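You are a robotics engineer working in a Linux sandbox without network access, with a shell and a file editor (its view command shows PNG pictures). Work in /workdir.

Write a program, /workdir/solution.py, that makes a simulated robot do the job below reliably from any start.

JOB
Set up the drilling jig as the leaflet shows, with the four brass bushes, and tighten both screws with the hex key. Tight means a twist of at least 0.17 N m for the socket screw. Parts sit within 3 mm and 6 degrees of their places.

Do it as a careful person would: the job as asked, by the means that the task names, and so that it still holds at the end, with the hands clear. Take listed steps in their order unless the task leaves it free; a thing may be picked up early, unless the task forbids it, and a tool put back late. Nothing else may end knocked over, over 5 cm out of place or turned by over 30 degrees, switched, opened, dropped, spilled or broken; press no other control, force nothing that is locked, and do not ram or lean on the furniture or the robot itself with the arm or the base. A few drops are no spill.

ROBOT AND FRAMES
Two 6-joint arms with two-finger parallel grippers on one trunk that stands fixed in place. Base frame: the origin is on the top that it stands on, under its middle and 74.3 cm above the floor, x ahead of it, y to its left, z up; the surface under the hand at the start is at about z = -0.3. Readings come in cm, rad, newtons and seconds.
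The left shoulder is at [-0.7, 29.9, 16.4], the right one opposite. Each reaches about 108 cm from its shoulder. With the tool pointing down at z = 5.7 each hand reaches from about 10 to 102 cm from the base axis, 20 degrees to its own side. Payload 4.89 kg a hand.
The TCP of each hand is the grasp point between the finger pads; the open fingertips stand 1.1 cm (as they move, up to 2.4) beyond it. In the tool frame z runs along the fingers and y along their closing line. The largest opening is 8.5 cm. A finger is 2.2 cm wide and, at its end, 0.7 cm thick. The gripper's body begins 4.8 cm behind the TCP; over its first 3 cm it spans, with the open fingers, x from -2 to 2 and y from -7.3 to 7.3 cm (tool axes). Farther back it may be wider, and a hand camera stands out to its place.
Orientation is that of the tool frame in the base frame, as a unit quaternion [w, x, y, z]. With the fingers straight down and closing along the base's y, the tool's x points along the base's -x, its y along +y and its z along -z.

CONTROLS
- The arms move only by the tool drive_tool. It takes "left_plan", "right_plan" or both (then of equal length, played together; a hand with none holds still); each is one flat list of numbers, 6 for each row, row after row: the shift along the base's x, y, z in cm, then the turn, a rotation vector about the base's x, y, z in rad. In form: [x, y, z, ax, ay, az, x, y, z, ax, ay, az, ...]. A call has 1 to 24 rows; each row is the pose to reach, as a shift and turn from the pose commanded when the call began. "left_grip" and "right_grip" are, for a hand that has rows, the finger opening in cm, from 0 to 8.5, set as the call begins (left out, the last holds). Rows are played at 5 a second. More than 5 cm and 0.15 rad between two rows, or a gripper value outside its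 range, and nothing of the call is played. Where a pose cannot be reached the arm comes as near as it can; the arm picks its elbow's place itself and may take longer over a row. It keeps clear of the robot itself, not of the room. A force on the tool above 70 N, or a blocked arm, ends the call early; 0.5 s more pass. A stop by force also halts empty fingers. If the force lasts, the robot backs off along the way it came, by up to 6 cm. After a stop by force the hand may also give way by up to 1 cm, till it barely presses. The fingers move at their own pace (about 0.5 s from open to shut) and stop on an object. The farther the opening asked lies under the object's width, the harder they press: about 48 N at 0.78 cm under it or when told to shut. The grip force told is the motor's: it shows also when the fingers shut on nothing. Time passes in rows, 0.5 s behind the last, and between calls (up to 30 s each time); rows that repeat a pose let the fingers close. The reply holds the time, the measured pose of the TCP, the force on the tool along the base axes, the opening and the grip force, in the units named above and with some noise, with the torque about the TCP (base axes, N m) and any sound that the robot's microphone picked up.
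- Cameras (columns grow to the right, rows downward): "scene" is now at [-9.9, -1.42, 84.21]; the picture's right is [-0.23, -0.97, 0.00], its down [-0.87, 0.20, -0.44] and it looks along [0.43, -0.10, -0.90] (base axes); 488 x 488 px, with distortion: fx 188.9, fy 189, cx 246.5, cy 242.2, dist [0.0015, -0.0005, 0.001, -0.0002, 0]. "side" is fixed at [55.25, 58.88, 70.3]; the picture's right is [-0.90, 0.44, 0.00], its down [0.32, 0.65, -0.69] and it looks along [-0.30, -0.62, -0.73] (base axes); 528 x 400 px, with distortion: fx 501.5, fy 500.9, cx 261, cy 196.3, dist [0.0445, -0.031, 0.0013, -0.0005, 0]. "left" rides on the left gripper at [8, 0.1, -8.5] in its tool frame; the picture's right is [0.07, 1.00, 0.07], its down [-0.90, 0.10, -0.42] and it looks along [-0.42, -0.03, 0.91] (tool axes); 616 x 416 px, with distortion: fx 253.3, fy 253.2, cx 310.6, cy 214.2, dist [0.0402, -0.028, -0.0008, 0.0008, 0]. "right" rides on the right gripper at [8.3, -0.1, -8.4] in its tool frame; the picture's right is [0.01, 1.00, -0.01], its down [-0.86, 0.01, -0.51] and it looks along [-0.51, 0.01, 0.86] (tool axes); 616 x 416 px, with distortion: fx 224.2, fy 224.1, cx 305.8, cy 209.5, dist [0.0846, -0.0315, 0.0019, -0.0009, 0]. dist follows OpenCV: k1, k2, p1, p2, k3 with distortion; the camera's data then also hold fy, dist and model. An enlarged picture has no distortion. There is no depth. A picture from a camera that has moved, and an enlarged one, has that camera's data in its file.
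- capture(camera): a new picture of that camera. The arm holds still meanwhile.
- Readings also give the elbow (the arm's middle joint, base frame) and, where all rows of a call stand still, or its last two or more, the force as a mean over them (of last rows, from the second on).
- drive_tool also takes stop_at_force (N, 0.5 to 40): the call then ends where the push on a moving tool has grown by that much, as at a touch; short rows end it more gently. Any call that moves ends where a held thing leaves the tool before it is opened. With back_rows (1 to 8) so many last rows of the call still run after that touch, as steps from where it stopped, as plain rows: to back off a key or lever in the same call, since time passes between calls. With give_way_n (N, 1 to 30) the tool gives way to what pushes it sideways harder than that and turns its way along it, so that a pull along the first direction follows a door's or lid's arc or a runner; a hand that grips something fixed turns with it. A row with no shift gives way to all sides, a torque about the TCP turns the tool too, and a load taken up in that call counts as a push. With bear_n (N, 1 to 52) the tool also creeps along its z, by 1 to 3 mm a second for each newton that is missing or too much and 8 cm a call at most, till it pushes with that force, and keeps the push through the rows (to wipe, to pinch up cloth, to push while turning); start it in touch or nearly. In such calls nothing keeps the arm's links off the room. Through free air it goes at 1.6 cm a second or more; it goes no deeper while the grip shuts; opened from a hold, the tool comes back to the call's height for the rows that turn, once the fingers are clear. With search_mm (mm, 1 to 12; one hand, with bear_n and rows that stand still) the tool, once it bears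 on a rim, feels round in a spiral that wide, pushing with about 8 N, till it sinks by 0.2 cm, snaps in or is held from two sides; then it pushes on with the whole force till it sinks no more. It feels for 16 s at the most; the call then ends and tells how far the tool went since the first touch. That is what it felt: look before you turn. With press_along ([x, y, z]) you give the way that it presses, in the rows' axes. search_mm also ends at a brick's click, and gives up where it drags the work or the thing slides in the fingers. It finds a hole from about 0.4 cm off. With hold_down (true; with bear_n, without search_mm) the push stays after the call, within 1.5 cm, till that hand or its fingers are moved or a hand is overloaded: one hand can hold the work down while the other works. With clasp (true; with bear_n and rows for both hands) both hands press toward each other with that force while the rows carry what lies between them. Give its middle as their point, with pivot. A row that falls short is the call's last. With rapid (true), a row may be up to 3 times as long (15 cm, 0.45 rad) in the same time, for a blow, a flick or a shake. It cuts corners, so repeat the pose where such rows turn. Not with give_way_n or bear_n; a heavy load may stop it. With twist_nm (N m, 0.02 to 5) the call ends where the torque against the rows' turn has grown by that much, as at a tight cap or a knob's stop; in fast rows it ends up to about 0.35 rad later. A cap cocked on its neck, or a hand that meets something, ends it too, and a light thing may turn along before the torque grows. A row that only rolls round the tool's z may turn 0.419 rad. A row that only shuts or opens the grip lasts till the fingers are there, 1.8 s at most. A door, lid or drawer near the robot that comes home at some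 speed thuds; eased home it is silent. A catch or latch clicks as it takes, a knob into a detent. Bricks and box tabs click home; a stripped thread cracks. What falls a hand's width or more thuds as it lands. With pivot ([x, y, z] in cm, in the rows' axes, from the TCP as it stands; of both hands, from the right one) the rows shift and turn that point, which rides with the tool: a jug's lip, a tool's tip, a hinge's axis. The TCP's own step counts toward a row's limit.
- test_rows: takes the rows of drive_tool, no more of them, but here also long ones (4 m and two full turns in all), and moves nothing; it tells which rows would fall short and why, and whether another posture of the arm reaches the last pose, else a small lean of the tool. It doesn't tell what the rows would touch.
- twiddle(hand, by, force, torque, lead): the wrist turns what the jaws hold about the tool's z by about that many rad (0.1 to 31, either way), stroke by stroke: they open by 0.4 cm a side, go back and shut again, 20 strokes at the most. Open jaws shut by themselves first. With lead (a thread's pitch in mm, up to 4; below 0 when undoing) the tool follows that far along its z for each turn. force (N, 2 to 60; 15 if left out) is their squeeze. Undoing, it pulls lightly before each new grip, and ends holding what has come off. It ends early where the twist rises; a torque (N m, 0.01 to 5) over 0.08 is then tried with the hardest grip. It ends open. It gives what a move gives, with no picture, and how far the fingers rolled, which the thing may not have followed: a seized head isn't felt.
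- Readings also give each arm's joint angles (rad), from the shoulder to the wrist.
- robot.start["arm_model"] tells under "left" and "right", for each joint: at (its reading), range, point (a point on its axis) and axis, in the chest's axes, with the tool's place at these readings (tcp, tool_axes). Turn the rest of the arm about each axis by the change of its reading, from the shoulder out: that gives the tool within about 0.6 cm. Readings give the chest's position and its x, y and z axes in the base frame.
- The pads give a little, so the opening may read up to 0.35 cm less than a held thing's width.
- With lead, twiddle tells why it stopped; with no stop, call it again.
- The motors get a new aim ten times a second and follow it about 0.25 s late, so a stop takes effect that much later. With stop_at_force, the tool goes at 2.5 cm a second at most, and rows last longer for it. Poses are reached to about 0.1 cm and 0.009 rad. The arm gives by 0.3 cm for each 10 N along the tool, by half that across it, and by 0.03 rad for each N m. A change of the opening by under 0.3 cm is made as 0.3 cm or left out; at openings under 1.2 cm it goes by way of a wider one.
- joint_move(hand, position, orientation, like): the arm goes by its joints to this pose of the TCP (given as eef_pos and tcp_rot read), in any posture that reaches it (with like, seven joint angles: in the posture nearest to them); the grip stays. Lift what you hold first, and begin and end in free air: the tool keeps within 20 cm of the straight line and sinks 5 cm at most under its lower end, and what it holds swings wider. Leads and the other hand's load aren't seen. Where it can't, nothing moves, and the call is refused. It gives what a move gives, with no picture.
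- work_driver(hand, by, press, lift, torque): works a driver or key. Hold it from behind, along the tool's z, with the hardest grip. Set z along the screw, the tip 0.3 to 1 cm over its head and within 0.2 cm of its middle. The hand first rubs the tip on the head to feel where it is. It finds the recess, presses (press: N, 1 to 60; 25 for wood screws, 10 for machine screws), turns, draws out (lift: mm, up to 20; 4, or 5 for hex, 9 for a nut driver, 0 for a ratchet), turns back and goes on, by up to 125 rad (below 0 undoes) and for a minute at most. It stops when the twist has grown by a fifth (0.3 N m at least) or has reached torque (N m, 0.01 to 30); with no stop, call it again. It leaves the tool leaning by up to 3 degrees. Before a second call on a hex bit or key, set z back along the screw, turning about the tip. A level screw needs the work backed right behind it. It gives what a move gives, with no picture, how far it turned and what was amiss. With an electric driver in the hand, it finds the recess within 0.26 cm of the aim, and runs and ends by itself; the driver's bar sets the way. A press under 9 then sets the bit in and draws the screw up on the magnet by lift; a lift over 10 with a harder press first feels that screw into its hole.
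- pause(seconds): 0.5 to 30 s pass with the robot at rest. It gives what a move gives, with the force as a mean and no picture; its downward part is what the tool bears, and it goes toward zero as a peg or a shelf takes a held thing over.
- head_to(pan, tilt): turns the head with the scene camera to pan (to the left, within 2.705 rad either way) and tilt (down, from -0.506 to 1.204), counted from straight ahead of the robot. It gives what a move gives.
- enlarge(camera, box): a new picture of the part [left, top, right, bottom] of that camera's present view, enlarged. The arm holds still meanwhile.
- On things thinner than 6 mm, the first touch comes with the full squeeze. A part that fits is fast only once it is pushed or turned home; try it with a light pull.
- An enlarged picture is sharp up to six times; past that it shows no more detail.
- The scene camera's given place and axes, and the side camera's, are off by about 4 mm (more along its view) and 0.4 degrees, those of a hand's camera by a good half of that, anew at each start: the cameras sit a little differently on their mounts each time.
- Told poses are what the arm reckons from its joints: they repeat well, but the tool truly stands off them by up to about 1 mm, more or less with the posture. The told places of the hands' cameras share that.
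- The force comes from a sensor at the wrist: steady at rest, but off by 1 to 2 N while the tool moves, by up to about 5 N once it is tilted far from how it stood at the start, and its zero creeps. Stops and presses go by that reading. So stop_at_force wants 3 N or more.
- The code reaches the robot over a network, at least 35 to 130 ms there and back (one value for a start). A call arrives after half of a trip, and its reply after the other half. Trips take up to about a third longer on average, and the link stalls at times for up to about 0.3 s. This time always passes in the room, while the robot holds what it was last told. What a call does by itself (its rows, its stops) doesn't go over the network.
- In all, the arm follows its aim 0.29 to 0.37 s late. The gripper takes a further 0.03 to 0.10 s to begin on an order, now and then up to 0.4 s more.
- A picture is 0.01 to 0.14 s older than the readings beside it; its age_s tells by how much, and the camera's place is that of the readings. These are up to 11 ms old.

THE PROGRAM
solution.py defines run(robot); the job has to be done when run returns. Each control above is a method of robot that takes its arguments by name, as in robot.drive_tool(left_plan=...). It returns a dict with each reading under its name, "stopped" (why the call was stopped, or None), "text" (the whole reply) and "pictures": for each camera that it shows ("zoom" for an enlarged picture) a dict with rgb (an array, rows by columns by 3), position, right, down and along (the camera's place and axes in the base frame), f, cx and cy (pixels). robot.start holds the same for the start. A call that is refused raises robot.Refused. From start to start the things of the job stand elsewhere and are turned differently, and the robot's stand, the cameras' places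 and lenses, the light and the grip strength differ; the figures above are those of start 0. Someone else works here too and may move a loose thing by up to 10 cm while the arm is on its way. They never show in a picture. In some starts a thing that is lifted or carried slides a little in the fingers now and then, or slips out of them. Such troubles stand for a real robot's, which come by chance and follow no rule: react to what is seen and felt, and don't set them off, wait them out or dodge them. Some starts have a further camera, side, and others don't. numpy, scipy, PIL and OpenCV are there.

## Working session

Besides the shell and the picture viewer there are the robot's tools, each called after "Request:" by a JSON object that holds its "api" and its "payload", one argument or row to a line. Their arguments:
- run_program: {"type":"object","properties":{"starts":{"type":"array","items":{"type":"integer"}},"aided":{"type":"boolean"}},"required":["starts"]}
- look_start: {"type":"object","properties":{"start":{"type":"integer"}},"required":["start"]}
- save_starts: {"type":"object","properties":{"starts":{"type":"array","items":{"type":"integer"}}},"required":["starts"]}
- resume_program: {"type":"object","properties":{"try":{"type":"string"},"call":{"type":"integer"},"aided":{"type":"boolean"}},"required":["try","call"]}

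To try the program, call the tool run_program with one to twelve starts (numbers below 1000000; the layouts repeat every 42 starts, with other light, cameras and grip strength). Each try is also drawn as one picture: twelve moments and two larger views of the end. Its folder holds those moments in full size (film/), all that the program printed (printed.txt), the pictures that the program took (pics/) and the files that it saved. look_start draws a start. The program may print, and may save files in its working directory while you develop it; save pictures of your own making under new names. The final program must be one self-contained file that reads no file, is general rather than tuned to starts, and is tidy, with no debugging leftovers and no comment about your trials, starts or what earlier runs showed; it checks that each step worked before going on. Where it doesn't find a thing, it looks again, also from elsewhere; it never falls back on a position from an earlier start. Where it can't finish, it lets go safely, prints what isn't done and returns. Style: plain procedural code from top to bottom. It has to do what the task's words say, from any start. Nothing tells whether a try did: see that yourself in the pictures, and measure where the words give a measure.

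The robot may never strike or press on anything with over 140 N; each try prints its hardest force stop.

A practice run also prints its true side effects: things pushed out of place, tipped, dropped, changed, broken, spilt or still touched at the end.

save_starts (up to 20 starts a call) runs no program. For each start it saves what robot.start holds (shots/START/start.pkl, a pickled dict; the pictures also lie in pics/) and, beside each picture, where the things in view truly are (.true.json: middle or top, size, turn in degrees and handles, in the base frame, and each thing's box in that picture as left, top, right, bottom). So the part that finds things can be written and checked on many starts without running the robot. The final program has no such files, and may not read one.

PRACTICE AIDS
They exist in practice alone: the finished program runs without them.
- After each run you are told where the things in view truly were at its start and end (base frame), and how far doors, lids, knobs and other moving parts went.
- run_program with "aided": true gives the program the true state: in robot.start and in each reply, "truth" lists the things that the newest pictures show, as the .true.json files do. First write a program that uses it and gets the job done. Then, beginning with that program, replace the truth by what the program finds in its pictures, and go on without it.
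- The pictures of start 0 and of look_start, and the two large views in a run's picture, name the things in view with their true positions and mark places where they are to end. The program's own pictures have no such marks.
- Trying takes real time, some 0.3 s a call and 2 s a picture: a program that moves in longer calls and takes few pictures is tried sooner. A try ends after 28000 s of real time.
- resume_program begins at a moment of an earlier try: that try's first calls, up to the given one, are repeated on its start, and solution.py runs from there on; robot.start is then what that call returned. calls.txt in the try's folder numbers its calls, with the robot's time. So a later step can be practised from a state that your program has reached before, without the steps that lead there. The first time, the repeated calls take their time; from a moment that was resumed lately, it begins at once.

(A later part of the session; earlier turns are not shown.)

```bash
cd /workdir && cat src/g_looking.py src/h_grasps.py
```

```text
# ---------------------------------------------------------------- looking

def scene_view(world, picture):
    robot = MAST + FEET + [solid for arm in world.arms for solid in arm_solids(arm.hand, arm.q)]
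    return new_view(picture, screens=robot)


def sharp_picture(world, wide):
    """The middle of the table as one picture, put together from enlarged parts of the scene camera's view."""
    lens, size = wide.lens, np.array(wide.rgb.shape[1::-1])
    corners = np.clip(project(lens, wide.T, world.middle + [(x, y, 0) for x in (-32, 30) for y in (-58, 58)]), 0, size)
    tile = size * max(int(np.ceil(size[0] / 6)), int(lens["f"] * size[0] / 1000)) // size[0]
    count = np.minimum(np.ceil(np.ptp(corners, axis=0) / tile - 0.3), size // tile).astype(int)
    first = np.clip((corners.min(0) + corners.max(0) - count * tile) / 2, 0, size - count * tile).astype(int)
    whole = None
    for index in map(np.array, np.ndindex(*count)):
        part = world.robot.enlarge(camera="scene", box=np.r_[first + tile * index, first + tile * (index + 1)].tolist())["pictures"]["zoom"]
        height, width, _ = part["rgb"].shape
        whole = whole or dict(part, rgb=np.tile(part["rgb"], (count[1], count[0], 1)))
        (left, top), k = index * (width, height), whole["f"] / part["f"]
        warp = np.array([[k, 0, whole["cx"] - left - k * part["cx"]], [0, k, whole["cy"] - top - k * part["cy"]]])
        whole["rgb"][top:top + height, left:left + width] = cv2.warpAffine(part["rgb"], warp, (width, height), borderMode=cv2.BORDER_REPLICATE)
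    return whole


def hand_view(world, arm, centre=None, radius=99):
    """A picture from a hand's camera, enlarged round the given place."""
    size = np.array(arm.lens["rgb"].shape[1::-1])
    camera = arm.T @ arm.camera
    share = 1 if centre is None else max(2 * radius * arm.lens["f"] / max(apply(inv(camera), centre)[2], 5) / size[1], 1 / 5)
    if share > 0.9:
        picture = world.robot.capture(camera=arm.hand)["pictures"][arm.hand]
    else:
        corner = np.clip(project(arm.lens, camera, centre) - share * size / 2, 0, (1 - share) * size)
        picture = world.robot.enlarge(camera=arm.hand, box=np.r_[corner, corner + share * size].astype(int).tolist())["pictures"]["zoom"]
    return new_view(picture, arm.mount, finger_solids(arm) + MAST + FEET)


def viewpoints(world, arm, targets, span, lean=0.5):
    """Clear postures in which the hand's camera faces a target from about the given distance, and its poses there."""
    turns = Rotation.from_euler("zxy", world.random.uniform(-1, 1, (len(targets), 3)) * [np.pi, lean, lean] + [0, 0, np.pi])
    poses = np.tile(np.eye(4), (len(targets), 1, 1))
    poses[:, :3, :3] = turns.as_matrix()
    poses[:, :3, 3] = targets - turns.apply(apply(arm.camera, np.outer(span * world.random.uniform(1, 1.3, len(targets)), (0, -0.1, 1))))
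    q = joints_for(arm.hand, poses)
    clear = clearance(world, arm, q, tool_balls(arm)) > 3
    return q[clear], poses[clear] @ arm.camera


def good_viewpoints(world, arm, thing, span):
    q, cameras = viewpoints(world, arm, np.tile(thing.T[:3, 3], (500, 1)), span)
    points = thing_balls(thing)[:, :3]
    points = points[::len(points) // 20 + 1] + 0.7 * UP
    screens = solids_around(world, thing) + MAST + FEET
    screens = [solid for solid in screens if distance(solid, thing.T[:3, 3]) < span]
    shown = np.array([1 - hidden(points, camera[:3, 3], screens).mean() for camera in cameras[:120]])
    if thing.kind == "screw" and not thing.seat:
        shown *= norm(np.cross(unit(cameras[:120, :3, 3] - thing.T[:3, 3]), thing.T[:3, 2]), axis=1) ** 3
    good = np.flatnonzero(shown > max(0.8 * shown.max(initial=0), 0.3))
    return q[good], cameras[good]


def calibrate(world, arm):
    """Finds how the hand's camera sits on its mount by looking at one large thing from near and far and all sides.

    The first time, this also gives the size of the parts and the height of the table.
    """
    large = [thing for thing in world.things if thing.kind in ("jig", "plate", "fence", "holder")]
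    for thing in sorted(large, key=lambda thing: (not (thing.kind == "plate" and thing.seat), thing is not world.jig)):
        stations = [good_viewpoints(world, arm, thing, span) for span in (32, 16)]
        if min(len(q) for q, _ in stations) >= 8:
            break
    else:
        raise Trouble(f"the {arm.hand} hand reaches nothing to check its camera on")
    first = not any(other.calibrated for other in world.arms)
    screens, views = solids_around(world, thing), []
    arm.mount = np.eye(4)
    for q, cameras in stations * 4:
        change = norm(cameras[:, None, :3, :3] - [view.T[:3, :3] for view in views or [arm]], axis=(2, 3))
        travel(world, arm, q[np.argmax(change.min(1) - 3 * np.maximum(change[:, -1] - 1.3, 0))])
        views.append(hand_view(world, arm, thing.T[:3, 3], 12))
        if len(views) == 1:
            model = resting(thing.kind, world.scale, thing.T[2, 3] - RESTS[thing.kind][0][0] * world.scale)
            found = matches(model, views[0], thing.T[:3, 3], (11, 11), screens, size_play=0.03)[0]
            found.scale = world.scale
        found = fit(found, views, [0.5, 0.5, 0.4 if first else 0.05, 0, 0, 0.03], screens, reach=0.5, size_play=0.02 * first, mount_play=1)
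        arm.mount = arm.mount @ found.mount
        for view in views:
            view.T = view.T @ found.mount
            view.eye = view.T[:3, 3]
    log("   cal", brief(found), "%.4f" % found.scale, step_between(np.eye(4), arm.mount) * [1, 1, 1, 57, 57, 57])
    if found.match < 0.5:
        raise Trouble(f"the {arm.hand} camera's pictures don't agree")
    thing.T, arm.calibrated = found.T, True
    if first:
        floor = found.T[2, 3] - RESTS[thing.kind][0][0] * found.scale
        for other in world.things:
            if other.kind != "leaflet":
                other.T, other.scale = other.T if other is thing else raised(other.T, floor - world.floor), found.scale
        world.scale, world.floor = found.scale, floor


def make_ready(world, arm):
    park(world, *(other for other in world.arms if other is not arm))
    world.arms.sort(key=lambda other: other is not arm)
    if not arm.calibrated:
        calibrate(world, arm)


def look_at(world, thing, span=20):
    """Brings a hand's camera to where it sees the thing well, and tells which arm that is."""
    for arm in world.arms:
        q, _ = good_viewpoints(world, arm, thing, span)
        if len(q) >= 3:
            make_ready(world, arm)
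            travel(world, arm, q[np.argmin(norm((q - arm.q) * JOINT_LEVERS, axis=1))])
            return arm
    forget(world, thing)
    raise Trouble(f"no hand can look at the {thing.kind}")


def move_thing(world, thing, T):
    thing.T = T
    for other in world.things:
        if other.seat and other.seat.support is thing and thing.kind == "holder":
            other.T = seat_pose(other.seat)


def add_thing(world, thing):
    world.things.append(thing)
    world.room[2:] = [solid for solid in world.room[2:] if distance(solid, thing.T[:3, 3]) > -1 or solid.half[:2].max() > extent(thing) + 2]
    if thing.kind == "holder" and not any(other.kind == "key" for other in world.things):
        world.things.append(seated("key", *seats_on(thing, "key")))
    return thing


def forget(world, thing):
    if thing in world.things:
        world.last_seen[thing.kind] = thing.T[:3, 3]
    world.things = [other for other in world.things if other is not thing and not (other.seat and other.seat.support is thing)]


def refresh(world, view, things):
    """Checks in a picture that loose things are still where they were, and follows those that have been moved."""
    for thing in things:
        found = fit(thing, [view], [0.3, 0.3, 0.03, 0, 0, 0.05], solids_around(world, thing), reach=0.25)
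        if found.seen < 0.45 or norm(thing.T[:3, 3] - view.eye) > 38:
            continue
        if evidence(found, view) < CERTAIN:
            found = next(iter(credible([found] + find(world, thing.kind, view, thing.T[:3, 3], (12, 12), [thing])[:1], view)), None)
        if found:
            twin = SHAPES[thing.kind].turns == 2 and found.T[:3, 0] @ thing.T[:3, 0] < 0
            move_thing(world, thing, found.T @ spin(np.pi * twin))
            thing.seat = found.seat
        else:
            forget(world, thing)


def loose_things(world, *kinds):
    held = [arm.held for arm in world.arms]
    return [t for t in world.things if t.kind not in ("jig", "leaflet") and not t.seat and t not in held and (not kinds or t.kind in kinds)]


def examine(world, thing):
    """Makes sure from close by what a thing is and how it lies."""
    view = hand_view(world, look_at(world, thing, 14 + extent(thing)), thing.T[:3, 3], extent(thing) + 2)
    least = CERTAIN if thing.kind == "screw" else CERTAIN / 2
    for found in find(world, thing.kind, view, thing.T[:3, 3], (3, 3), [thing]):
        if found.seat or evidence(found, view) > least:
            move_thing(world, thing, found.T)
            thing.seat = found.seat
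            return thing
    forget(world, thing)
    raise Trouble(f"the {thing.kind} is not where it was seen")


def search_by_hand(world, kind, looks):
    """Goes over the table with the hands' cameras, first where the scene camera can't see."""
    cells = grid_over(world.middle, (34, 66), 3).reshape(-1, 3) + (world.floor + 0.5) * UP
    screens = solids_around(world) + MAST + FEET + world.room
    cells = cells[np.min([distance(solid, cells) for solid in screens], 0) > 1]
    behind_leaflet = hidden(cells, world.overview.eye, [s for t in world.things if t.kind == "leaflet" for s in solids_of(t)])
    unseen = ~in_sight(world.overview, cells, solids_around(world), 1.5) & ~behind_leaflet
    doubt = np.where(unseen, 1, 0.06) * np.exp(-(norm(cells - world.jig.T[:3, 3], axis=1) / 55) ** 4)
    if kind in world.last_seen:
        doubt += 5 * np.exp(-(norm((cells - world.last_seen.pop(kind))[:, :2], axis=1) / 12) ** 2)
    for _ in range(looks):
        options = []
        for rank, arm in enumerate(world.arms):
            q, cameras = viewpoints(world, arm, world.random.choice(cells, 200, p=doubt / doubt.sum()), 30)
            for posture, camera in zip(q[:25], cameras):
                pixels = project(arm.lens, camera, cells)
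                shown = np.all(np.abs(pixels - (arm.lens["cx"], arm.lens["cy"] - 0.1 * arm.lens["f"])) < np.array([0.55, 0.33]) * arm.lens["f"], 1)
                shown[shown] = ~hidden(cells[shown], camera[:3, 3], screens, 0.5) & (norm(cells[shown] - camera[:3, 3], axis=1) < 45)
                options.append((doubt[shown].sum() / (1 + rank), arm, posture, shown))
        _, arm, posture, shown = max(options, key=lambda option: option[0])
        make_ready(world, arm)
        travel(world, arm, posture)
        view = hand_view(world, arm, apply(arm.T @ arm.camera, (0, -3, 30)), 14 if kind in ("screw", "bush", "stop") else 99)
        guesses = [guess for rough in find(world, kind, view, cells[shown].mean(0), (26, 26))[:3]
                   for guess in find(world, kind, hand_view(world, arm, rough.T[:3, 3], extent(rough) + 2), rough.T[:3, 3], (3, 3))[:1]]
        for guess in guesses:
            with contextlib.suppress(Trouble):
                return examine(world, guess)
        doubt[shown] *= 0.03
    raise Trouble(f"no {kind} is to be seen")


def survey(world):
    """Finds the leaflets, the jig, the loose things and the walls with the scene camera."""
    at_start = scene_view(world, world.robot.start["pictures"]["scene"])
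    for arm in world.arms:
        fold_up(world, arm)
    wide = scene_view(world, world.robot.capture(camera="scene")["pictures"]["scene"])
    world.middle = np.array([28, wide.eye[1] - wide.T[1, 2] * wide.eye[2] / wide.T[2, 2], 0])
    boards = [board for scale in np.arange(0.98, 1.15, 0.03) for board in
              matches(resting("leaflet", scale, world.floor), wide, world.middle + (28, 25, 0), (25, 85), [], 6, 0.03, np.arange(-2.2, -0.9, 0.06))]
    world.things = apart([board for board in sorted(boards, key=merit, reverse=True) if merit(board) > 0.7], 30)
    world.overview = scene_view(world, sharp_picture(world, wide))
    world.jig = max((jig for scale in (0.945, 1, 1.055) for jig in
                     matches(resting("jig", scale, world.floor), world.overview, world.middle, (24, 48), solids_around(world), 4, 0.03)), key=merit)
    if evidence(world.jig, world.overview) < 0:
        raise Trouble("the jig is not to be seen")
    world.scale = world.jig.scale
    world.things.append(world.jig)
    for kind in ("holder", "plate", "fence", "stop"):
        for thing in (find_on_table(world, kind, world.overview, world.middle, (32, 64))
                      or find_on_table(world, kind, at_start, world.middle, (32, 64)))[:1]:
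            add_thing(world, thing)
    world.room = [table_edge(world, [wide, at_start], heading) for heading in (0, np.pi / 2)]
    world.room += clutter(world, wide)
    world.things += find_on_table(world, "screw", world.overview, world.middle, (32, 64), least=CERTAIN / 2)[:2]


# ---------------------------------------------------------------- planning grasps

# point: what comes between the pads. reach: how far below it the fingers go. cost: how much worse than the best grip.
Grip = namedtuple("Grip", "point axis width reach cost")

ALL_ROUND = [apply(spin(a), Y) for a in np.arange(6) * np.pi / 6]
GRIPS = {
    "fence": [Grip(x * X, Y, 3.2, 0.42, abs(x) / 3) for x in range(-8, 9, 2)],
    "plate": [Grip(x * X, Y, 5.6, 0.38, abs(x) / 3) for x in range(-6, 7, 2)],
    "stop": [Grip(y * Y, X, 2.2, 0.5, abs(y) / 3) for y in (0, -1.4, 1.4)] + [Grip(0 * X, Y, 5.6, 0.5, 0.6)],
    "screw": [Grip(1.7 * UP, axis, 1.3, 0.5, 0) for axis in ALL_ROUND],
    "bush": [Grip(0.7 * UP, axis, 1.6, 0.45, 0) for axis in ALL_ROUND],
    "key": [Grip(4.5 * UP, X, 7.2, 2.8, 0)],
}

# Further grips, for things that have fallen into a corner or lean on something.
RESCUE_GRIPS = {
    "fence": [Grip(x * X, Y, 3.2, -0.15, 1) for x in (-8, -4, 0, 4, 8)]
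             + [Grip(x * X + y * Y, UP, 1.4, 0.6, abs(x) / 6) for x in (-9, -4, 0, 4, 9) for y in (-1, 1)],
    "plate": [Grip(x * X, Y, 5.6, -0.15, 1) for x in (-7, -3, 0, 3, 7)]
             + [Grip(x * X + y * Y, UP, 1.2, 0.7, abs(x) / 6) for x in (-7, -4, 0, 4, 7) for y in (-2.1, 0, 2.1)],
    "stop": [Grip(0 * X, X, 2.2, -0.2, 1), Grip(0 * X, Y, 5.6, -0.2, 1)] + [Grip(y * Y, UP, 1.6, 0.4, 1) for y in (-2, 0, 2)],
    "screw": [Grip(z * UP, axis, 0.8, 0.3, 1) for z in (-1.6, -0.7) for axis in ALL_ROUND]
             + [Grip(y * Y, unit(np.array([0.1, skew, 1])), 4.2, 0.3, 1.5 + abs(y)) for y in (-0.5, 0, 0.5) for skew in (-0.2, 0, 0.2)],
    "bush": [Grip(0 * UP, UP, 2.3, 0.3, 1)],
    "key": [Grip(4.5 * UP, X, 7.2, 0.6, 1), Grip(4.5 * UP, Y, 2.0, 1.0, 1), Grip(0.5 * UP, X, 0.66, 0.3, 2)],
}


def grasps(thing, grip, tilts, up):
    """Tool poses that take a thing by this grip, leaning from up by each of the tilts about the closing line."""
    poses = []
    for y in np.outer((1, -1), thing.T[:3, :3] @ grip.axis):
        for tilt in tilts if abs(y[2]) < 0.9 else ():
            z = apply(pose(turn=tilt * y), unit((y @ up) * y - up))
            x = np.cross(y, z)
            reach = grip.reach * thing.scale
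            from_edge = min(1.1, 0.5 * reach / (abs(np.sin(tilt)) + 1e-6))
            from_tip = (reach - from_edge * abs(np.sin(tilt))) / np.cos(tilt)
            T = pose(apply(thing.T, grip.point * thing.scale) + np.sign(x[2]) * (1.1 - from_edge) * x
                     - (fingertip(grip.width * thing.scale) - from_tip) * z)
            T[:3, :3] = np.c_[x, y, z]
            poses.append(T)
    return np.reshape(poses, (-1, 4, 4))


def backed(T, share=1.0):
    """The poses from which the tool comes in to, and leaves, the given ones."""
    T = np.array(T)
    T[..., :3, 3] += share * (2 * UP - 5.5 * T[..., :3, 2])
    return T


def seatings(kind, seat):
    """All the poses in which a thing sits properly in a seat; on the table, also those from which it tips into them."""
    count = 24 if kind in ("screw", "bush") or seat.support.kind == "plate" else 1
    turns = [spin(2 * np.pi * k / count) for k in range(count)] + [pose(turn=np.pi * axis) for axis in (X, Y, UP) if kind in ("fence", "stop")]
    if seat.support.kind == "table" and kind in ("fence", "plate", "stop"):
        half = SHAPES[kind].solids[0].half
        turns += [pose(np.median(half) * abs(np.sin(lean)) * UP, lean * np.eye(3)[half.argmax()]) @ T for lean in (-0.8, 0.8) for T in turns]
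    return seat_pose(seat) @ np.array(turns)


def letting_go(thing, seat):
    """Where the fingers let go: they would meet the plate before a screw is down, so it slides the last of the way."""
    early = 0.6 if seat.support.kind == "table" else 1.3 * (thing.kind == "screw")
    return Seat(seat.support, tuple(seat.place + early * seat.support.T[2, :3]), max(seat.depth - early, 0))


def pose_costs(world, arm, thing, poses, opening, rise):
    """How awkward it is to work with the fingers at each of these poses; infinite where it can't be done."""
    balls = hand_balls(opening)
    q = joints_for(arm.hand, poses)
    gap = np.where(poses[:, 2, 2] < -0.34, clearance(world, arm, q, balls, [thing], True), -9)
    for way, close in ((backed(poses, 0.2), True), (backed(poses), False), (raised(poses, rise + 4), False)):
        open_ = gap > 0
        gap[open_] = np.minimum(gap[open_], clearance(world, arm, joints_for(arm.hand, way[open_]), balls, [thing], close))
    near_limit = np.maximum(0.3 - np.minimum(q - JOINT_LOW, JOINT_HIGH - q), 0).sum(1)
    return np.where(gap > 0, 4 * np.exp(-np.abs(gap) / 0.7) + 3 * near_limit + 1.2 * np.arccos(np.clip(-poses[:, 2, 2], -1, 1)) ** 2, np.inf)


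def best_seating(world, arm, thing, held, width, seat):
    """The cheapest way to bring a thing, held in the given way, into a seat: its cost and the tool's pose."""
    poses = seatings(thing.kind, seat) @ inv(held)
    costs = pose_costs(world, arm, thing, poses, width + 0.6, seat.depth)
    above = clearance(world, arm, joints_for(arm.hand, raised(poses, seat.depth + 4)), load_balls(thing, held), [thing])
    costs[above < 0.3] = np.inf
    if thing.kind == "key":
        costs = np.max([np.roll(costs, k) for k in range(-4, 5)], 0)
    return costs.min(), poses[costs.argmin()]


def grasp_options(world, thing, grips, tilts, up):
    options = []
    for rank, arm in enumerate(world.arms):
        for grip, room in itertools.product(grips, (1.4, 0.6)):
            poses = grasps(thing, grip, tilts, up)
            width = grip.width * thing.scale
            opening = min(width + room, 8.5)
            costs = pose_costs(world, arm, thing, poses, opening, thing.seat.depth if thing.seat else 0)
            costs += grip.cost + 0.8 * rank + 0.3 / room + 0.5 * np.abs(poses[:, 2, :2]).sum(1) + 0.05 * world.random.random(len(poses))
            costs += sum(2.5 * np.exp(-norm(poses[:, :3, 3] - miss, axis=1) / 2) for miss in world.misses)
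            options += [SimpleNamespace(cost=cost, arm=arm, held=inv(T) @ thing.T, width=width, opening=opening)
                        for cost, T in zip(costs, poses) if np.isfinite(cost)]
    return sorted(options, key=lambda option: option.cost)


def choose_grasp(world, thing, seats):
    """The arm and grasp with which a thing can best be taken and brought to the seats; None if there is none."""
    if thing.kind in ("screw", "bush"):
        thing.T = thing.T @ spin(np.arctan2(-thing.T[2, 1], 1e-6 - thing.T[2, 0]))
    driving = thing.kind == "key" and seats[0].support.kind == "plate"
    tilts, up = ([0], thing.T[:3, 2]) if driving else (np.arange(-8, 9) * 0.15, UP)
    best, best_cost = None, np.inf
    for grips in (GRIPS[thing.kind], RESCUE_GRIPS[thing.kind]):
        for option in grasp_options(world, thing, grips, tilts, up):
            if option.cost + 0.4 * len(seats) > best_cost:
                break
            option.total = option.cost + 1.5 * sum(best_seating(world, option.arm, thing, option.held, option.width, seat)[0] for seat in seats)
            if option.total < best_cost:
                best, best_cost = option, option.total
        if best_cost < 4 or seats[0].support.kind not in ("table", "holder"):
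            break
    return best


def extent(thing):
    return norm(thing_balls(thing)[:, :3] - thing.T[:3, 3], axis=1).max() + 1.5


def free_stands(world, thing):
    return [seat for holder in loose_things(world, "holder") for seat in seats_on(holder, thing.kind) if not occupant(world, seat)]


def table_seats(world, thing, ways):
    """Free places on the table where a thing can be laid down in the given ways, the best first."""
    cells = grid_over((32, world.jig.T[1, 3]), (18, 48), 3).reshape(-1, 3) + world.floor * UP
    solids = solids_around(world, thing) + MAST + FEET + BASE_PLATES + world.room
    room = np.min([distance(solid, cells) for solid in solids], 0) - extent(thing)
    stretch = np.min([np.abs(norm(cells - SHOULDER * MIRROR[arm.hand], axis=1) - 55) + 10 * rank for rank, arm in enumerate(world.arms)], 0)
    order = np.argsort((stretch + norm(cells - thing.T[:3, 3], axis=1)) / 7 - np.minimum(room, 8))
    spots = [new_thing("table", pose(cell), 1) for cell in cells[order][(room > 0)[order] & in_sight(world.overview, cells[order], solids)]]
    return [Seat(new_thing("table", spot.T @ spin(yaw) @ resting(thing.kind, thing.scale, 0, way).T, 1), (0, 0, 0), 0)
            for spot in apart(spots, 10)[:6] for way in ways for yaw in np.arange(8) * np.pi / 4]


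def halfway_seat(world, thing, seats, to_beat):
    """A place to which a thing can be brought, and from which it can be grasped well."""
    actual, best = (thing.T, thing.seat), None
    for spot in free_stands(world, thing) + table_seats(world, thing, [0]):
        thing.T, thing.seat = seat_pose(spot), spot
        onward = choose_grasp(world, thing, seats)
        thing.T, thing.seat = actual
        there = onward and onward.total < to_beat and choose_grasp(world, thing, [letting_go(thing, spot)])
        if there and there.total + onward.total < to_beat:
            best, to_beat = spot, there.total + onward.total
            if to_beat < there.cost + 3:
                break
    return best
```

```bash
cd /workdir && cat src/i_handling.py src/z_run.py
```

```text
# ---------------------------------------------------------------- picking and placing

def inspect(world, arm, thing):
    """Looks at a thing and its neighbours from where the hand is, and corrects their poses."""
    near = [other for other in loose_things(world) if other.kind != "screw" and norm(other.T[:3, 3] - thing.T[:3, 3]) < 20]
    refresh(world, hand_view(world, arm), near)
    if thing in world.things:
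        view, screens = hand_view(world, arm, thing.T[:3, 3], extent(thing) + 1), solids_around(world, thing)
        play = [0.3, 0.3, 0.05, 0, 0, 0 if thing.kind == "bush" and thing.seat else 0.1]
        found = max((fit(thing, [view], play, screens, reach=reach) for reach in (0.15, 0.3, 0.5)), key=merit)
        if thing.kind == "key" and thing.seat:
            found = find_in_seat(world, "key", view, thing.seat, [thing])
        if thing.kind not in ("screw", "bush") and not thing.seat:
            leaning = fit_freely(found, view, screens)
            found = leaning if merit(leaning) > merit(found) + 0.1 else found
        log("    inspect", brief(found), "%.2f" % evidence(found, view))
        if found.seen < 0.25:
            return
        if evidence(found, view) > -0.05 * (thing.kind == "screw"):
            thing.T = found.T
            return
        forget(world, thing)
    raise Trouble(f"the {thing.kind} is not where it was seen")


def sight_key(world, arm):
    """Swings the held key's model about its handle till it ends where the dark shaft does, seen against three backgrounds."""
    scale, camera_side = arm.held.scale, np.sign(arm.grip[0, 1])
    hinge = pose(4.5 * scale * UP)
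    grips = [arm.grip @ hinge @ pose(turn=camera_side * swing * X) @ inv(hinge) for swing in np.linspace(-0.2, 0.2, 201)]
    tips = np.array([apply(grip, [scale * np.array([x, 0.3 * camera_side, -5.6]) for x in (-0.55, 0, 0.55)]) for grip in grips])
    ends, start = [], arm.T
    for aside in (1.3, -1.3, 0):
        shift_to(world, arm, start @ pose(aside * Y))
        view = hand_view(world, arm, apply(arm.T, tips[100, 1]), 3)
        left, shaft, right = sample(view.tone, project(view.lens, view.T, apply(arm.T, tips))).mean(2).T
        rise = np.roll(shaft, -3) - np.roll(shaft, 3)
        end = np.argmax(np.cumsum(np.clip(np.minimum(left, right) - shaft - 0.1, -0.1, 0.1)) + 3 * rise)
        ends.append(end if 20 < end < 195 and rise[end] > 0.06 else 100)
    log("   sight", ends)
    arm.grip = grips[sorted(ends)[1]]
    arm.held.T = arm.T @ arm.grip


def measure_grip(world, arm, view=None):
    """Sees how the thing lies in the fingers. For the slender screw and key, one camera shows little more than a slide."""
    thing = arm.held
    if arm.opening < 0.3:
        raise Trouble(f"the {thing.kind} is not in the fingers")
    view = view or hand_view(world, arm, thing.T[:3, 3], extent(thing))
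    frame = arm.T @ pose((fingertip(arm.opening) - 0.5) * UP)
    play, turns = [0.1, 0.05, 0.1, 0.01, 0.05, 0.01], (0, 0.12, -0.12, 0.25, -0.25)
    if thing.kind == "key":
        play, turns = [0, 0.02, 0.2, 0.005, 0, 0], [0]
    elif thing.kind == "screw":
        x, _, z = apply(inv(frame), view.eye)
        frame, play, turns = frame @ pose(turn=np.arctan(x / z) * Y), [0.06, 0.05, 0, 0.01, 0.003, 0.01], [0]
    best = None
    for turn, slide in itertools.product(turns, (0, 0.35, 0.7, 1.05, -0.35)):
        guess = new_thing(thing.kind, raised(frame @ pose(turn=turn * Y) @ inv(frame) @ thing.T, -slide), thing.scale)
        found = fit(guess, [view], play, solids_around(world, thing), frame, reach=0.25)
        if not best or found.match > best.match + 0.04 + 0.1 * abs(slide):
            best = found
        if best.match > (0.65 if thing.kind == "screw" else 0.82):
            break
    if best.match < 0.3:
        raise Trouble(f"the {thing.kind} lies badly in the fingers")
    thing.T, arm.grip = best.T, inv(arm.T) @ best.T
    return best


def pick(world, thing, seats):
    """Takes a thing so that it can be brought to the seats, and tells which arm holds it."""
    for _ in range(4):
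        plan = choose_grasp(world, thing, seats)
        if not plan:
            raise Trouble(f"there is no way to grasp the {thing.kind}")
        arm = plan.arm
        make_ready(world, arm)
        set_fingers(world, arm, plan.opening)
        travel(world, arm, joints_for(arm.hand, backed(thing.T @ inv(plan.held)))[0])
        inspect(world, arm, thing)
        tool = thing.T @ inv(plan.held)
        off = step_between(arm.T, backed(tool))
        if norm(off[:3]) < 2 and norm(off[3:]) < 0.3 and pose_costs(world, arm, thing, tool[None], plan.opening, 0)[0] < plan.cost + 0.5:
            break
    else:
        raise Trouble(f"the {thing.kind} does not lie still")
    world.misses.append(tool[:3, 3])
    shift_to(world, arm, backed(tool, 0.45))
    arrived = feel_to(world, arm, tool, 6, 0.3)
    if norm(arm.T[:3, 3] - tool[:3, 3]) > 0.35:
        raise Trouble(f"the fingers met something beside the {thing.kind}")
    if arrived and thing.kind == "screw":
        feel_to(world, arm, raised(tool, -0.35), 4, 0.08)
        log("    deeper", arm.T[2, 3] - tool[2, 3])
    set_fingers(world, arm, 0)
    if abs(arm.opening - plan.width + 0.1) > 0.3:
        set_fingers(world, arm, plan.opening)
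        forget(world, thing)
        raise Trouble(f"the fingers missed the {thing.kind}")
    rise = thing.seat.depth if thing.seat else 0
    arm.held, arm.grip, thing.seat = thing, inv(arm.T) @ thing.T, None
    if not feel_to(world, arm, raised(arm.aim, rise + 4), 40):
        raise Trouble(f"the {thing.kind} did not come up")
    measure_grip(world, arm)
    world.misses.clear()
    return arm


def aligned(thing, seat):
    """The pose in the seat that is nearest to how a thing is turned now."""
    poses = seatings(thing.kind, seat)
    T = poses[np.argmax((poses[:, :3, :3] * thing.T[:3, :3]).sum((1, 2)))]
    return T @ spin(step_between(T, thing.T)[5]) if len(poses) > 4 else T


def carry_to(world, arm, seat):
    """Brings the held thing well above a seat, and gives the tool's pose for setting it in."""
    cost, tool = best_seating(world, arm, arm.held, arm.grip, arm.opening, seat)
    if np.isinf(cost):
        raise Trouble(f"the {arm.held.kind} can't be brought to its place as it is held")
    if norm(step_between(arm.T, tool)[[0, 1, 3, 4, 5]]) > 0.6:
        travel(world, arm, joints_for(arm.hand, raised(tool, seat.depth + 4))[0])
    return tool


def line_up(world, arm, seat):
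    """Brings the held thing just above a seat, seeing both in one picture."""
    thing, support = arm.held, seat.support
    carry_to(world, arm, seat)
    measure_grip(world, arm)
    if support in loose_things(world):
        refresh(world, hand_view(world, arm), [support])
        if support not in world.things:
            raise Trouble(f"the {support.kind} is not where it was seen")
        carry_to(world, arm, seat)
    if thing.kind == "key":
        sight_key(world, arm)
    for gap in (1.5, 0.4, 0.4, 0.4):
        shift_to(world, arm, raised(aligned(thing, seat), seat.depth + gap) @ inv(arm.grip))
        view = hand_view(world, arm, seat_pose(seat)[:3, 3] + seat.depth * UP, extent(thing) + 1)
        measure_grip(world, arm, view)
        found = fit(support, [view], [0.15, 0.15, 0.08, 0, 0, 0.01], solids_around(world, support), reach=0.3)
        if found.match < 0.4:
            raise Trouble(f"the {support.kind} is not where it was seen")
        move_thing(world, support, found.T)
        off = step_between(thing.T, aligned(thing, seat))
        log("   off", off * [1, 1, 1, 57, 57, 57], brief(found))
        if gap < 1 and norm(off[:2]) < 0.12 and norm(off[3:]) < 0.025:
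            break
    shift_to(world, arm, raised(aligned(thing, seat), seat.depth + 0.3) @ inv(arm.grip))


def lower(world, arm, seat):
    """Slides the held thing down into its seat, feeling for the way in where it catches; tells whether it is down."""
    thing, bottom = arm.held, seat_pose(seat)[2, 3]
    feel_to(world, arm, raised(aligned(thing, seat), -0.4) @ inv(arm.grip), 6, 0.2)
    for _ in range(1 if thing.kind == "screw" else 3):
        gap = thing.T[2, 3] - bottom
        log("   gap", gap)
        if gap < 0.2:
            break
        drive(world, arm, [arm.aim] * 5, bear_n=12, search_mm=3, press_along=[0, 0, -1])
        feel_to(world, arm, raised(arm.T, min(bottom - 0.4 - thing.T[2, 3], 0)), 10, 0.2)
        if thing.T[2, 3] - bottom > gap - 0.15:
            break
    log("   gap end", thing.T[2, 3] - bottom)
    return thing.T[2, 3] - bottom < 0.3


def release(world, arm):
    arm.held = None
    set_fingers(world, arm, arm.opening + 0.65)
    shift_to(world, arm, backed(arm.T))


def confirm(world, arm, thing, seat):
    """Looks whether a thing sits in its seat."""
    view = hand_view(world, arm, seat_pose(seat)[:3, 3], extent(thing) + 2)
    found = find_in_seat(world, thing.kind, view, seat, [thing])
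    off = step_between(seat_pose(seat), found.T)
    log("   confirm", brief(found), off)
    if evidence(found, view) < 0 or abs(off[2]) > 0.25:
        forget(world, thing)
        raise Trouble(f"the {thing.kind} is not seen in its place")
    thing.T, thing.seat = found.T, seat


def put(world, arm, seat):
    """Sets the held thing into a seat or down on the table, and lets go."""
    thing = arm.held
    if seat.support.kind == "table":
        feel_to(world, arm, raised(carry_to(world, arm, letting_go(thing, seat)), -1.3), 5, 0.25)
        return release(world, arm)
    for _ in range(1 if thing.kind == "screw" else 3):
        line_up(world, arm, letting_go(thing, seat))
        if lower(world, arm, letting_go(thing, seat)):
            release(world, arm)
            return confirm(world, arm, thing, seat)
        feel_to(world, arm, raised(arm.T, seat_pose(seat)[2, 3] + seat.depth + 3 - thing.T[2, 3]), 40)
    raise Trouble(f"the {thing.kind} does not go in")


def fetch(world, thing, seats):
    """Picks a thing up; if it lies awkwardly, it is first put somewhere better."""
    seats = [letting_go(thing, seat) for seat in seats]
    plan = choose_grasp(world, thing, seats)
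    if not plan or plan.total > 4 + len(seats):
        examine(world, thing)
        plan = choose_grasp(world, thing, seats)
    if not plan or plan.total > 4 + len(seats):
        spot = halfway_seat(world, thing, seats, plan.total - 1.5 if plan else np.inf)
        if spot:
            put(world, pick(world, thing, [letting_go(thing, spot)]), spot)
    return pick(world, thing, seats)


# ---------------------------------------------------------------- the job

# In N m. The job asks for 0.17; the margin covers the wrist sensor's error.
WORKING_TWIST, SURE_TWIST = 0.3, 0.28


def take_stock(world, holder):
    """Sees what the holder's seats have in them; a seat that can't be seen is taken to hold some other bush."""
    arm = look_at(world, holder, 24)
    refresh(world, hand_view(world, arm), [holder])
    if holder not in world.things:
        raise Trouble("the holder is not where it was seen")
    view = hand_view(world, arm, holder.T[:3, 3] + 2 * UP, 11)
    refresh(world, view, [holder])
    world.things = [thing for thing in world.things if thing.kind != "other bush"]
    for kind in ("key", "bush"):
        for seat in seats_on(holder, kind):
            found = find_in_seat(world, kind, view, seat)
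            log("   stock", brief(found))
            if occupant(world, seat):
                continue
            if merit(found) > 0.45 and right_colour(found, view):
                world.things.append(found)
            elif kind == "bush" and (found.match > 0.45 or found.seen < 0.4):
                world.things.append(seated("other bush", seat))


def spare_things(world, kind):
    return [thing for thing in world.things if thing.kind == kind and (kind == "key" or not thing.seat or thing.seat.support.kind == "holder")]


def locate(world, kind):
    """A thing of this kind that has not been built in yet, or else the one that a search turns up."""
    if kind in world.last_seen:
        with contextlib.suppress(Trouble):
            return add_thing(world, search_by_hand(world, kind, 5))
    for _ in range(2 * (kind in ("bush", "key"))):
        if not spare_things(world, kind):
            take_stock(world, locate(world, "holder"))
    for thing in sorted(spare_things(world, kind), key=lambda thing: bool(thing.seat)):
        return examine(world, thing) if kind == "screw" else thing
    return add_thing(world, search_by_hand(world, kind, 14))


def free_hand(world):
    """Leaves the working hand empty and in free air; what it still holds goes back to its stand or on the table."""
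    arm = world.arms[0]
    drive(world, arm, [arm.T])
    if arm.held and arm.opening < 0.3:
        forget(world, arm.held)
        arm.held = None
    if arm.T[2, 3] < 25 and clearance(world, arm, arm.q[None], tool_balls(arm))[0] < 1.5:
        if not feel_to(world, arm, raised(arm.T, 5) if arm.held else backed(arm.T), 25) and arm.held:
            forget(world, arm.held)
            release(world, arm)
    if arm.held:
        spots = free_stands(world, arm.held) + table_seats(world, arm.held, range(len(RESTS[arm.held.kind])))
        put(world, arm, next((s for s in spots if best_seating(world, arm, arm.held, arm.grip, arm.opening, s)[0] < 5), spots[0]))


def persist(world, step, *arguments):
    """Repeats a step of the job till it works."""
    for attempt in range(12):
        try:
            if attempt:
                free_hand(world)
            return step(world, *arguments)
        except (Trouble, world.robot.Refused) as trouble:
            last = str(trouble)
            log("TROUBLE", last)
    raise Trouble(last)


def install(world, kind, seat):
    while not occupant(world, seat):
        arm = world.arms[0]
        if arm.held:
            put(world, arm, seat)
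        else:
            thing = locate(world, kind)
            if thing in spare_things(world, kind) and not occupant(world, seat):
                fetch(world, thing, [seat])
    return occupant(world, seat)


def held_straight(arm):
    """Tells whether the key still lies along the tool's axis and deep enough between the pads."""
    tip, handle = apply(arm.grip, np.outer((-5.6, 4.5), arm.held.scale * UP))
    return max(norm(tip[:2]), norm(handle[:2])) < 0.6 and handle[2] < fingertip(arm.opening) - 0.8


def takes_twist(world, arm, idle):
    """Turns the key on in small steps till the resting wrist feels the twist that is asked for; tells whether it did."""
    for _ in range(25):
        drive(world, arm, [arm.aim @ spin(0.025)] * 2)
        if arm.twist - idle > SURE_TWIST:
            log("   twist", arm.twist, idle, _)
            return True
    return False


def draw_out(world, arm, idle):
    """Takes the twist off the key and lifts it out of the screw."""
    for _ in range(6):
        if abs(arm.twist - idle) > 0.05:
            drive(world, arm, [arm.aim @ spin(-0.06 * np.sign(arm.twist - idle))] * 2)
        if feel_to(world, arm, arm.aim @ pose(-1.5 * UP), 20, 0.2):
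            return
        drive(world, arm, [arm.aim] * 5, give_way_n=2)
    raise Trouble("the key did not come out of the screw")


def stroke(world, arm, middle, idle):
    """Sets the key into the screw, turns it by a third of a turn and draws it out; tells whether the screw is tight."""
    axis = pose(apply(middle @ arm.grip, -5.6 * arm.held.scale * UP))
    poses = [axis @ spin(angle) @ inv(axis) @ middle for angle in np.linspace(np.pi / 3, -np.pi / 3, 49)]
    shift_to(world, arm, poses[0])
    feel_to(world, arm, raised(poses[0], -1.6), 4, 0.1)
    tight = False
    for part in (poses[1:25], poses[25:]):
        if drive(world, arm, [raised(T, arm.aim[2, 3] - T[2, 3]) for T in part], bear_n=6, twist_nm=0.15)["stopped"]:
            tight = takes_twist(world, arm, idle)
            break
    draw_out(world, arm, idle)
    return tight


def tighten(world, seat):
    """Turns a screw till it takes the twist. Where the driver routine misses the socket, plain strokes get a turn."""
    missed = False
    for _ in range(10):
        arm = world.arms[0] if world.arms[0].held else fetch(world, locate(world, "key"), [seat])
        line_up(world, arm, seat)
        if not held_straight(arm):
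            raise Trouble("the key lies askew in the fingers")
        middle, idle = arm.aim, arm.twist
        log("   tip", apply(arm.grip, -5.6 * world.scale * UP), middle[:3, 3], idle)
        if missed:
            missed, tight = False, any(stroke(world, arm, middle, idle) for _ in range(6))
        else:
            why = str(read(world, world.robot.work_driver(hand=arm.hand, by=40, press=10, lift=5, torque=WORKING_TWIST))["stopped"])
            arm.aim = arm.T
            missed, tight = "recess" in why, "twist" in why and takes_twist(world, arm, idle)
            draw_out(world, arm, idle)
        if tight:
            return shift_to(world, arm, raised(arm.T, 2))
    raise Trouble("the screw does not come tight")


def check_over(world, plate):
    """Looks at the parts that nothing holds down, and tells whether all of them are still in their places."""
    parts = [occupant(world, seat) for seat in seats_on(world.jig, "stop") + seats_on(plate, "bush")]
    for part in filter(None, parts):
        arm = look_at(world, part, 16)
        with contextlib.suppress(Trouble):
            confirm(world, arm, part, part.seat)
    return all(part in world.things for part in parts)


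def get_bearings(world):
    world.arms.sort(key=lambda arm: abs(norm(world.jig.T[:3, 3] - SHOULDER * MIRROR[arm.hand]) - 50))
    make_ready(world, world.arms[0])
    locate(world, "bush")


def put_key_back(world):
    install(world, "key", *seats_on(locate(world, "holder"), "key"))


def new_world(robot):
    arms = [SimpleNamespace(hand=hand, lens=robot.start["pictures"][hand], mount=np.eye(4), calibrated=False, held=None, trail=[])
            for hand in HANDS]
    world = SimpleNamespace(robot=robot, arms=arms, things=[], room=[], floor=-0.4, scale=1.0, last_seen={}, misses=[],
                            random=np.random.default_rng(0))
    read(world, robot.start)
    for arm in arms:
        arm.aim, arm.camera = arm.T, inv(arm.T) @ camera_pose(arm.lens)
    return world


def run(robot):
    world = new_world(robot)
    to_do = ["fence", "stop", "plate", "screws", "tightening", "key back in its holder", "bushes"]
    try:
        survey(world)
        persist(world, get_bearings)
        for kind in ("fence", "stop"):
            persist(world, install, kind, *seats_on(world.jig, kind))
            to_do.remove(kind)
        plate = persist(world, install, "plate", *seats_on(world.jig, "plate"))
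        to_do.remove("plate")
        for seat in seats_on(plate, "screw"):
            persist(world, install, "screw", seat)
        to_do.remove("screws")
        for seat in seats_on(plate, "key"):
            persist(world, tighten, seat)
        to_do.remove("tightening")
        persist(world, put_key_back)
        to_do.remove("key back in its holder")
        for _ in range(4):
            persist(world, install, "stop", *seats_on(world.jig, "stop"))
            for seat in seats_on(plate, "bush"):
                persist(world, install, "bush", seat)
            if persist(world, check_over, plate):
                break
        else:
            raise Trouble("a bush or the stop is not seen in its place")
        print("The jig is set up and both screws are tight.")
    except (Trouble, robot.Refused) as trouble:
        print(f"Not done: {', '.join(to_do)} ({trouble}).")
    try:
        persist(world, free_hand)
        persist(world, park, *world.arms)
    except Trouble as trouble:
        print(f"The arms are not folded away ({trouble}).")
```

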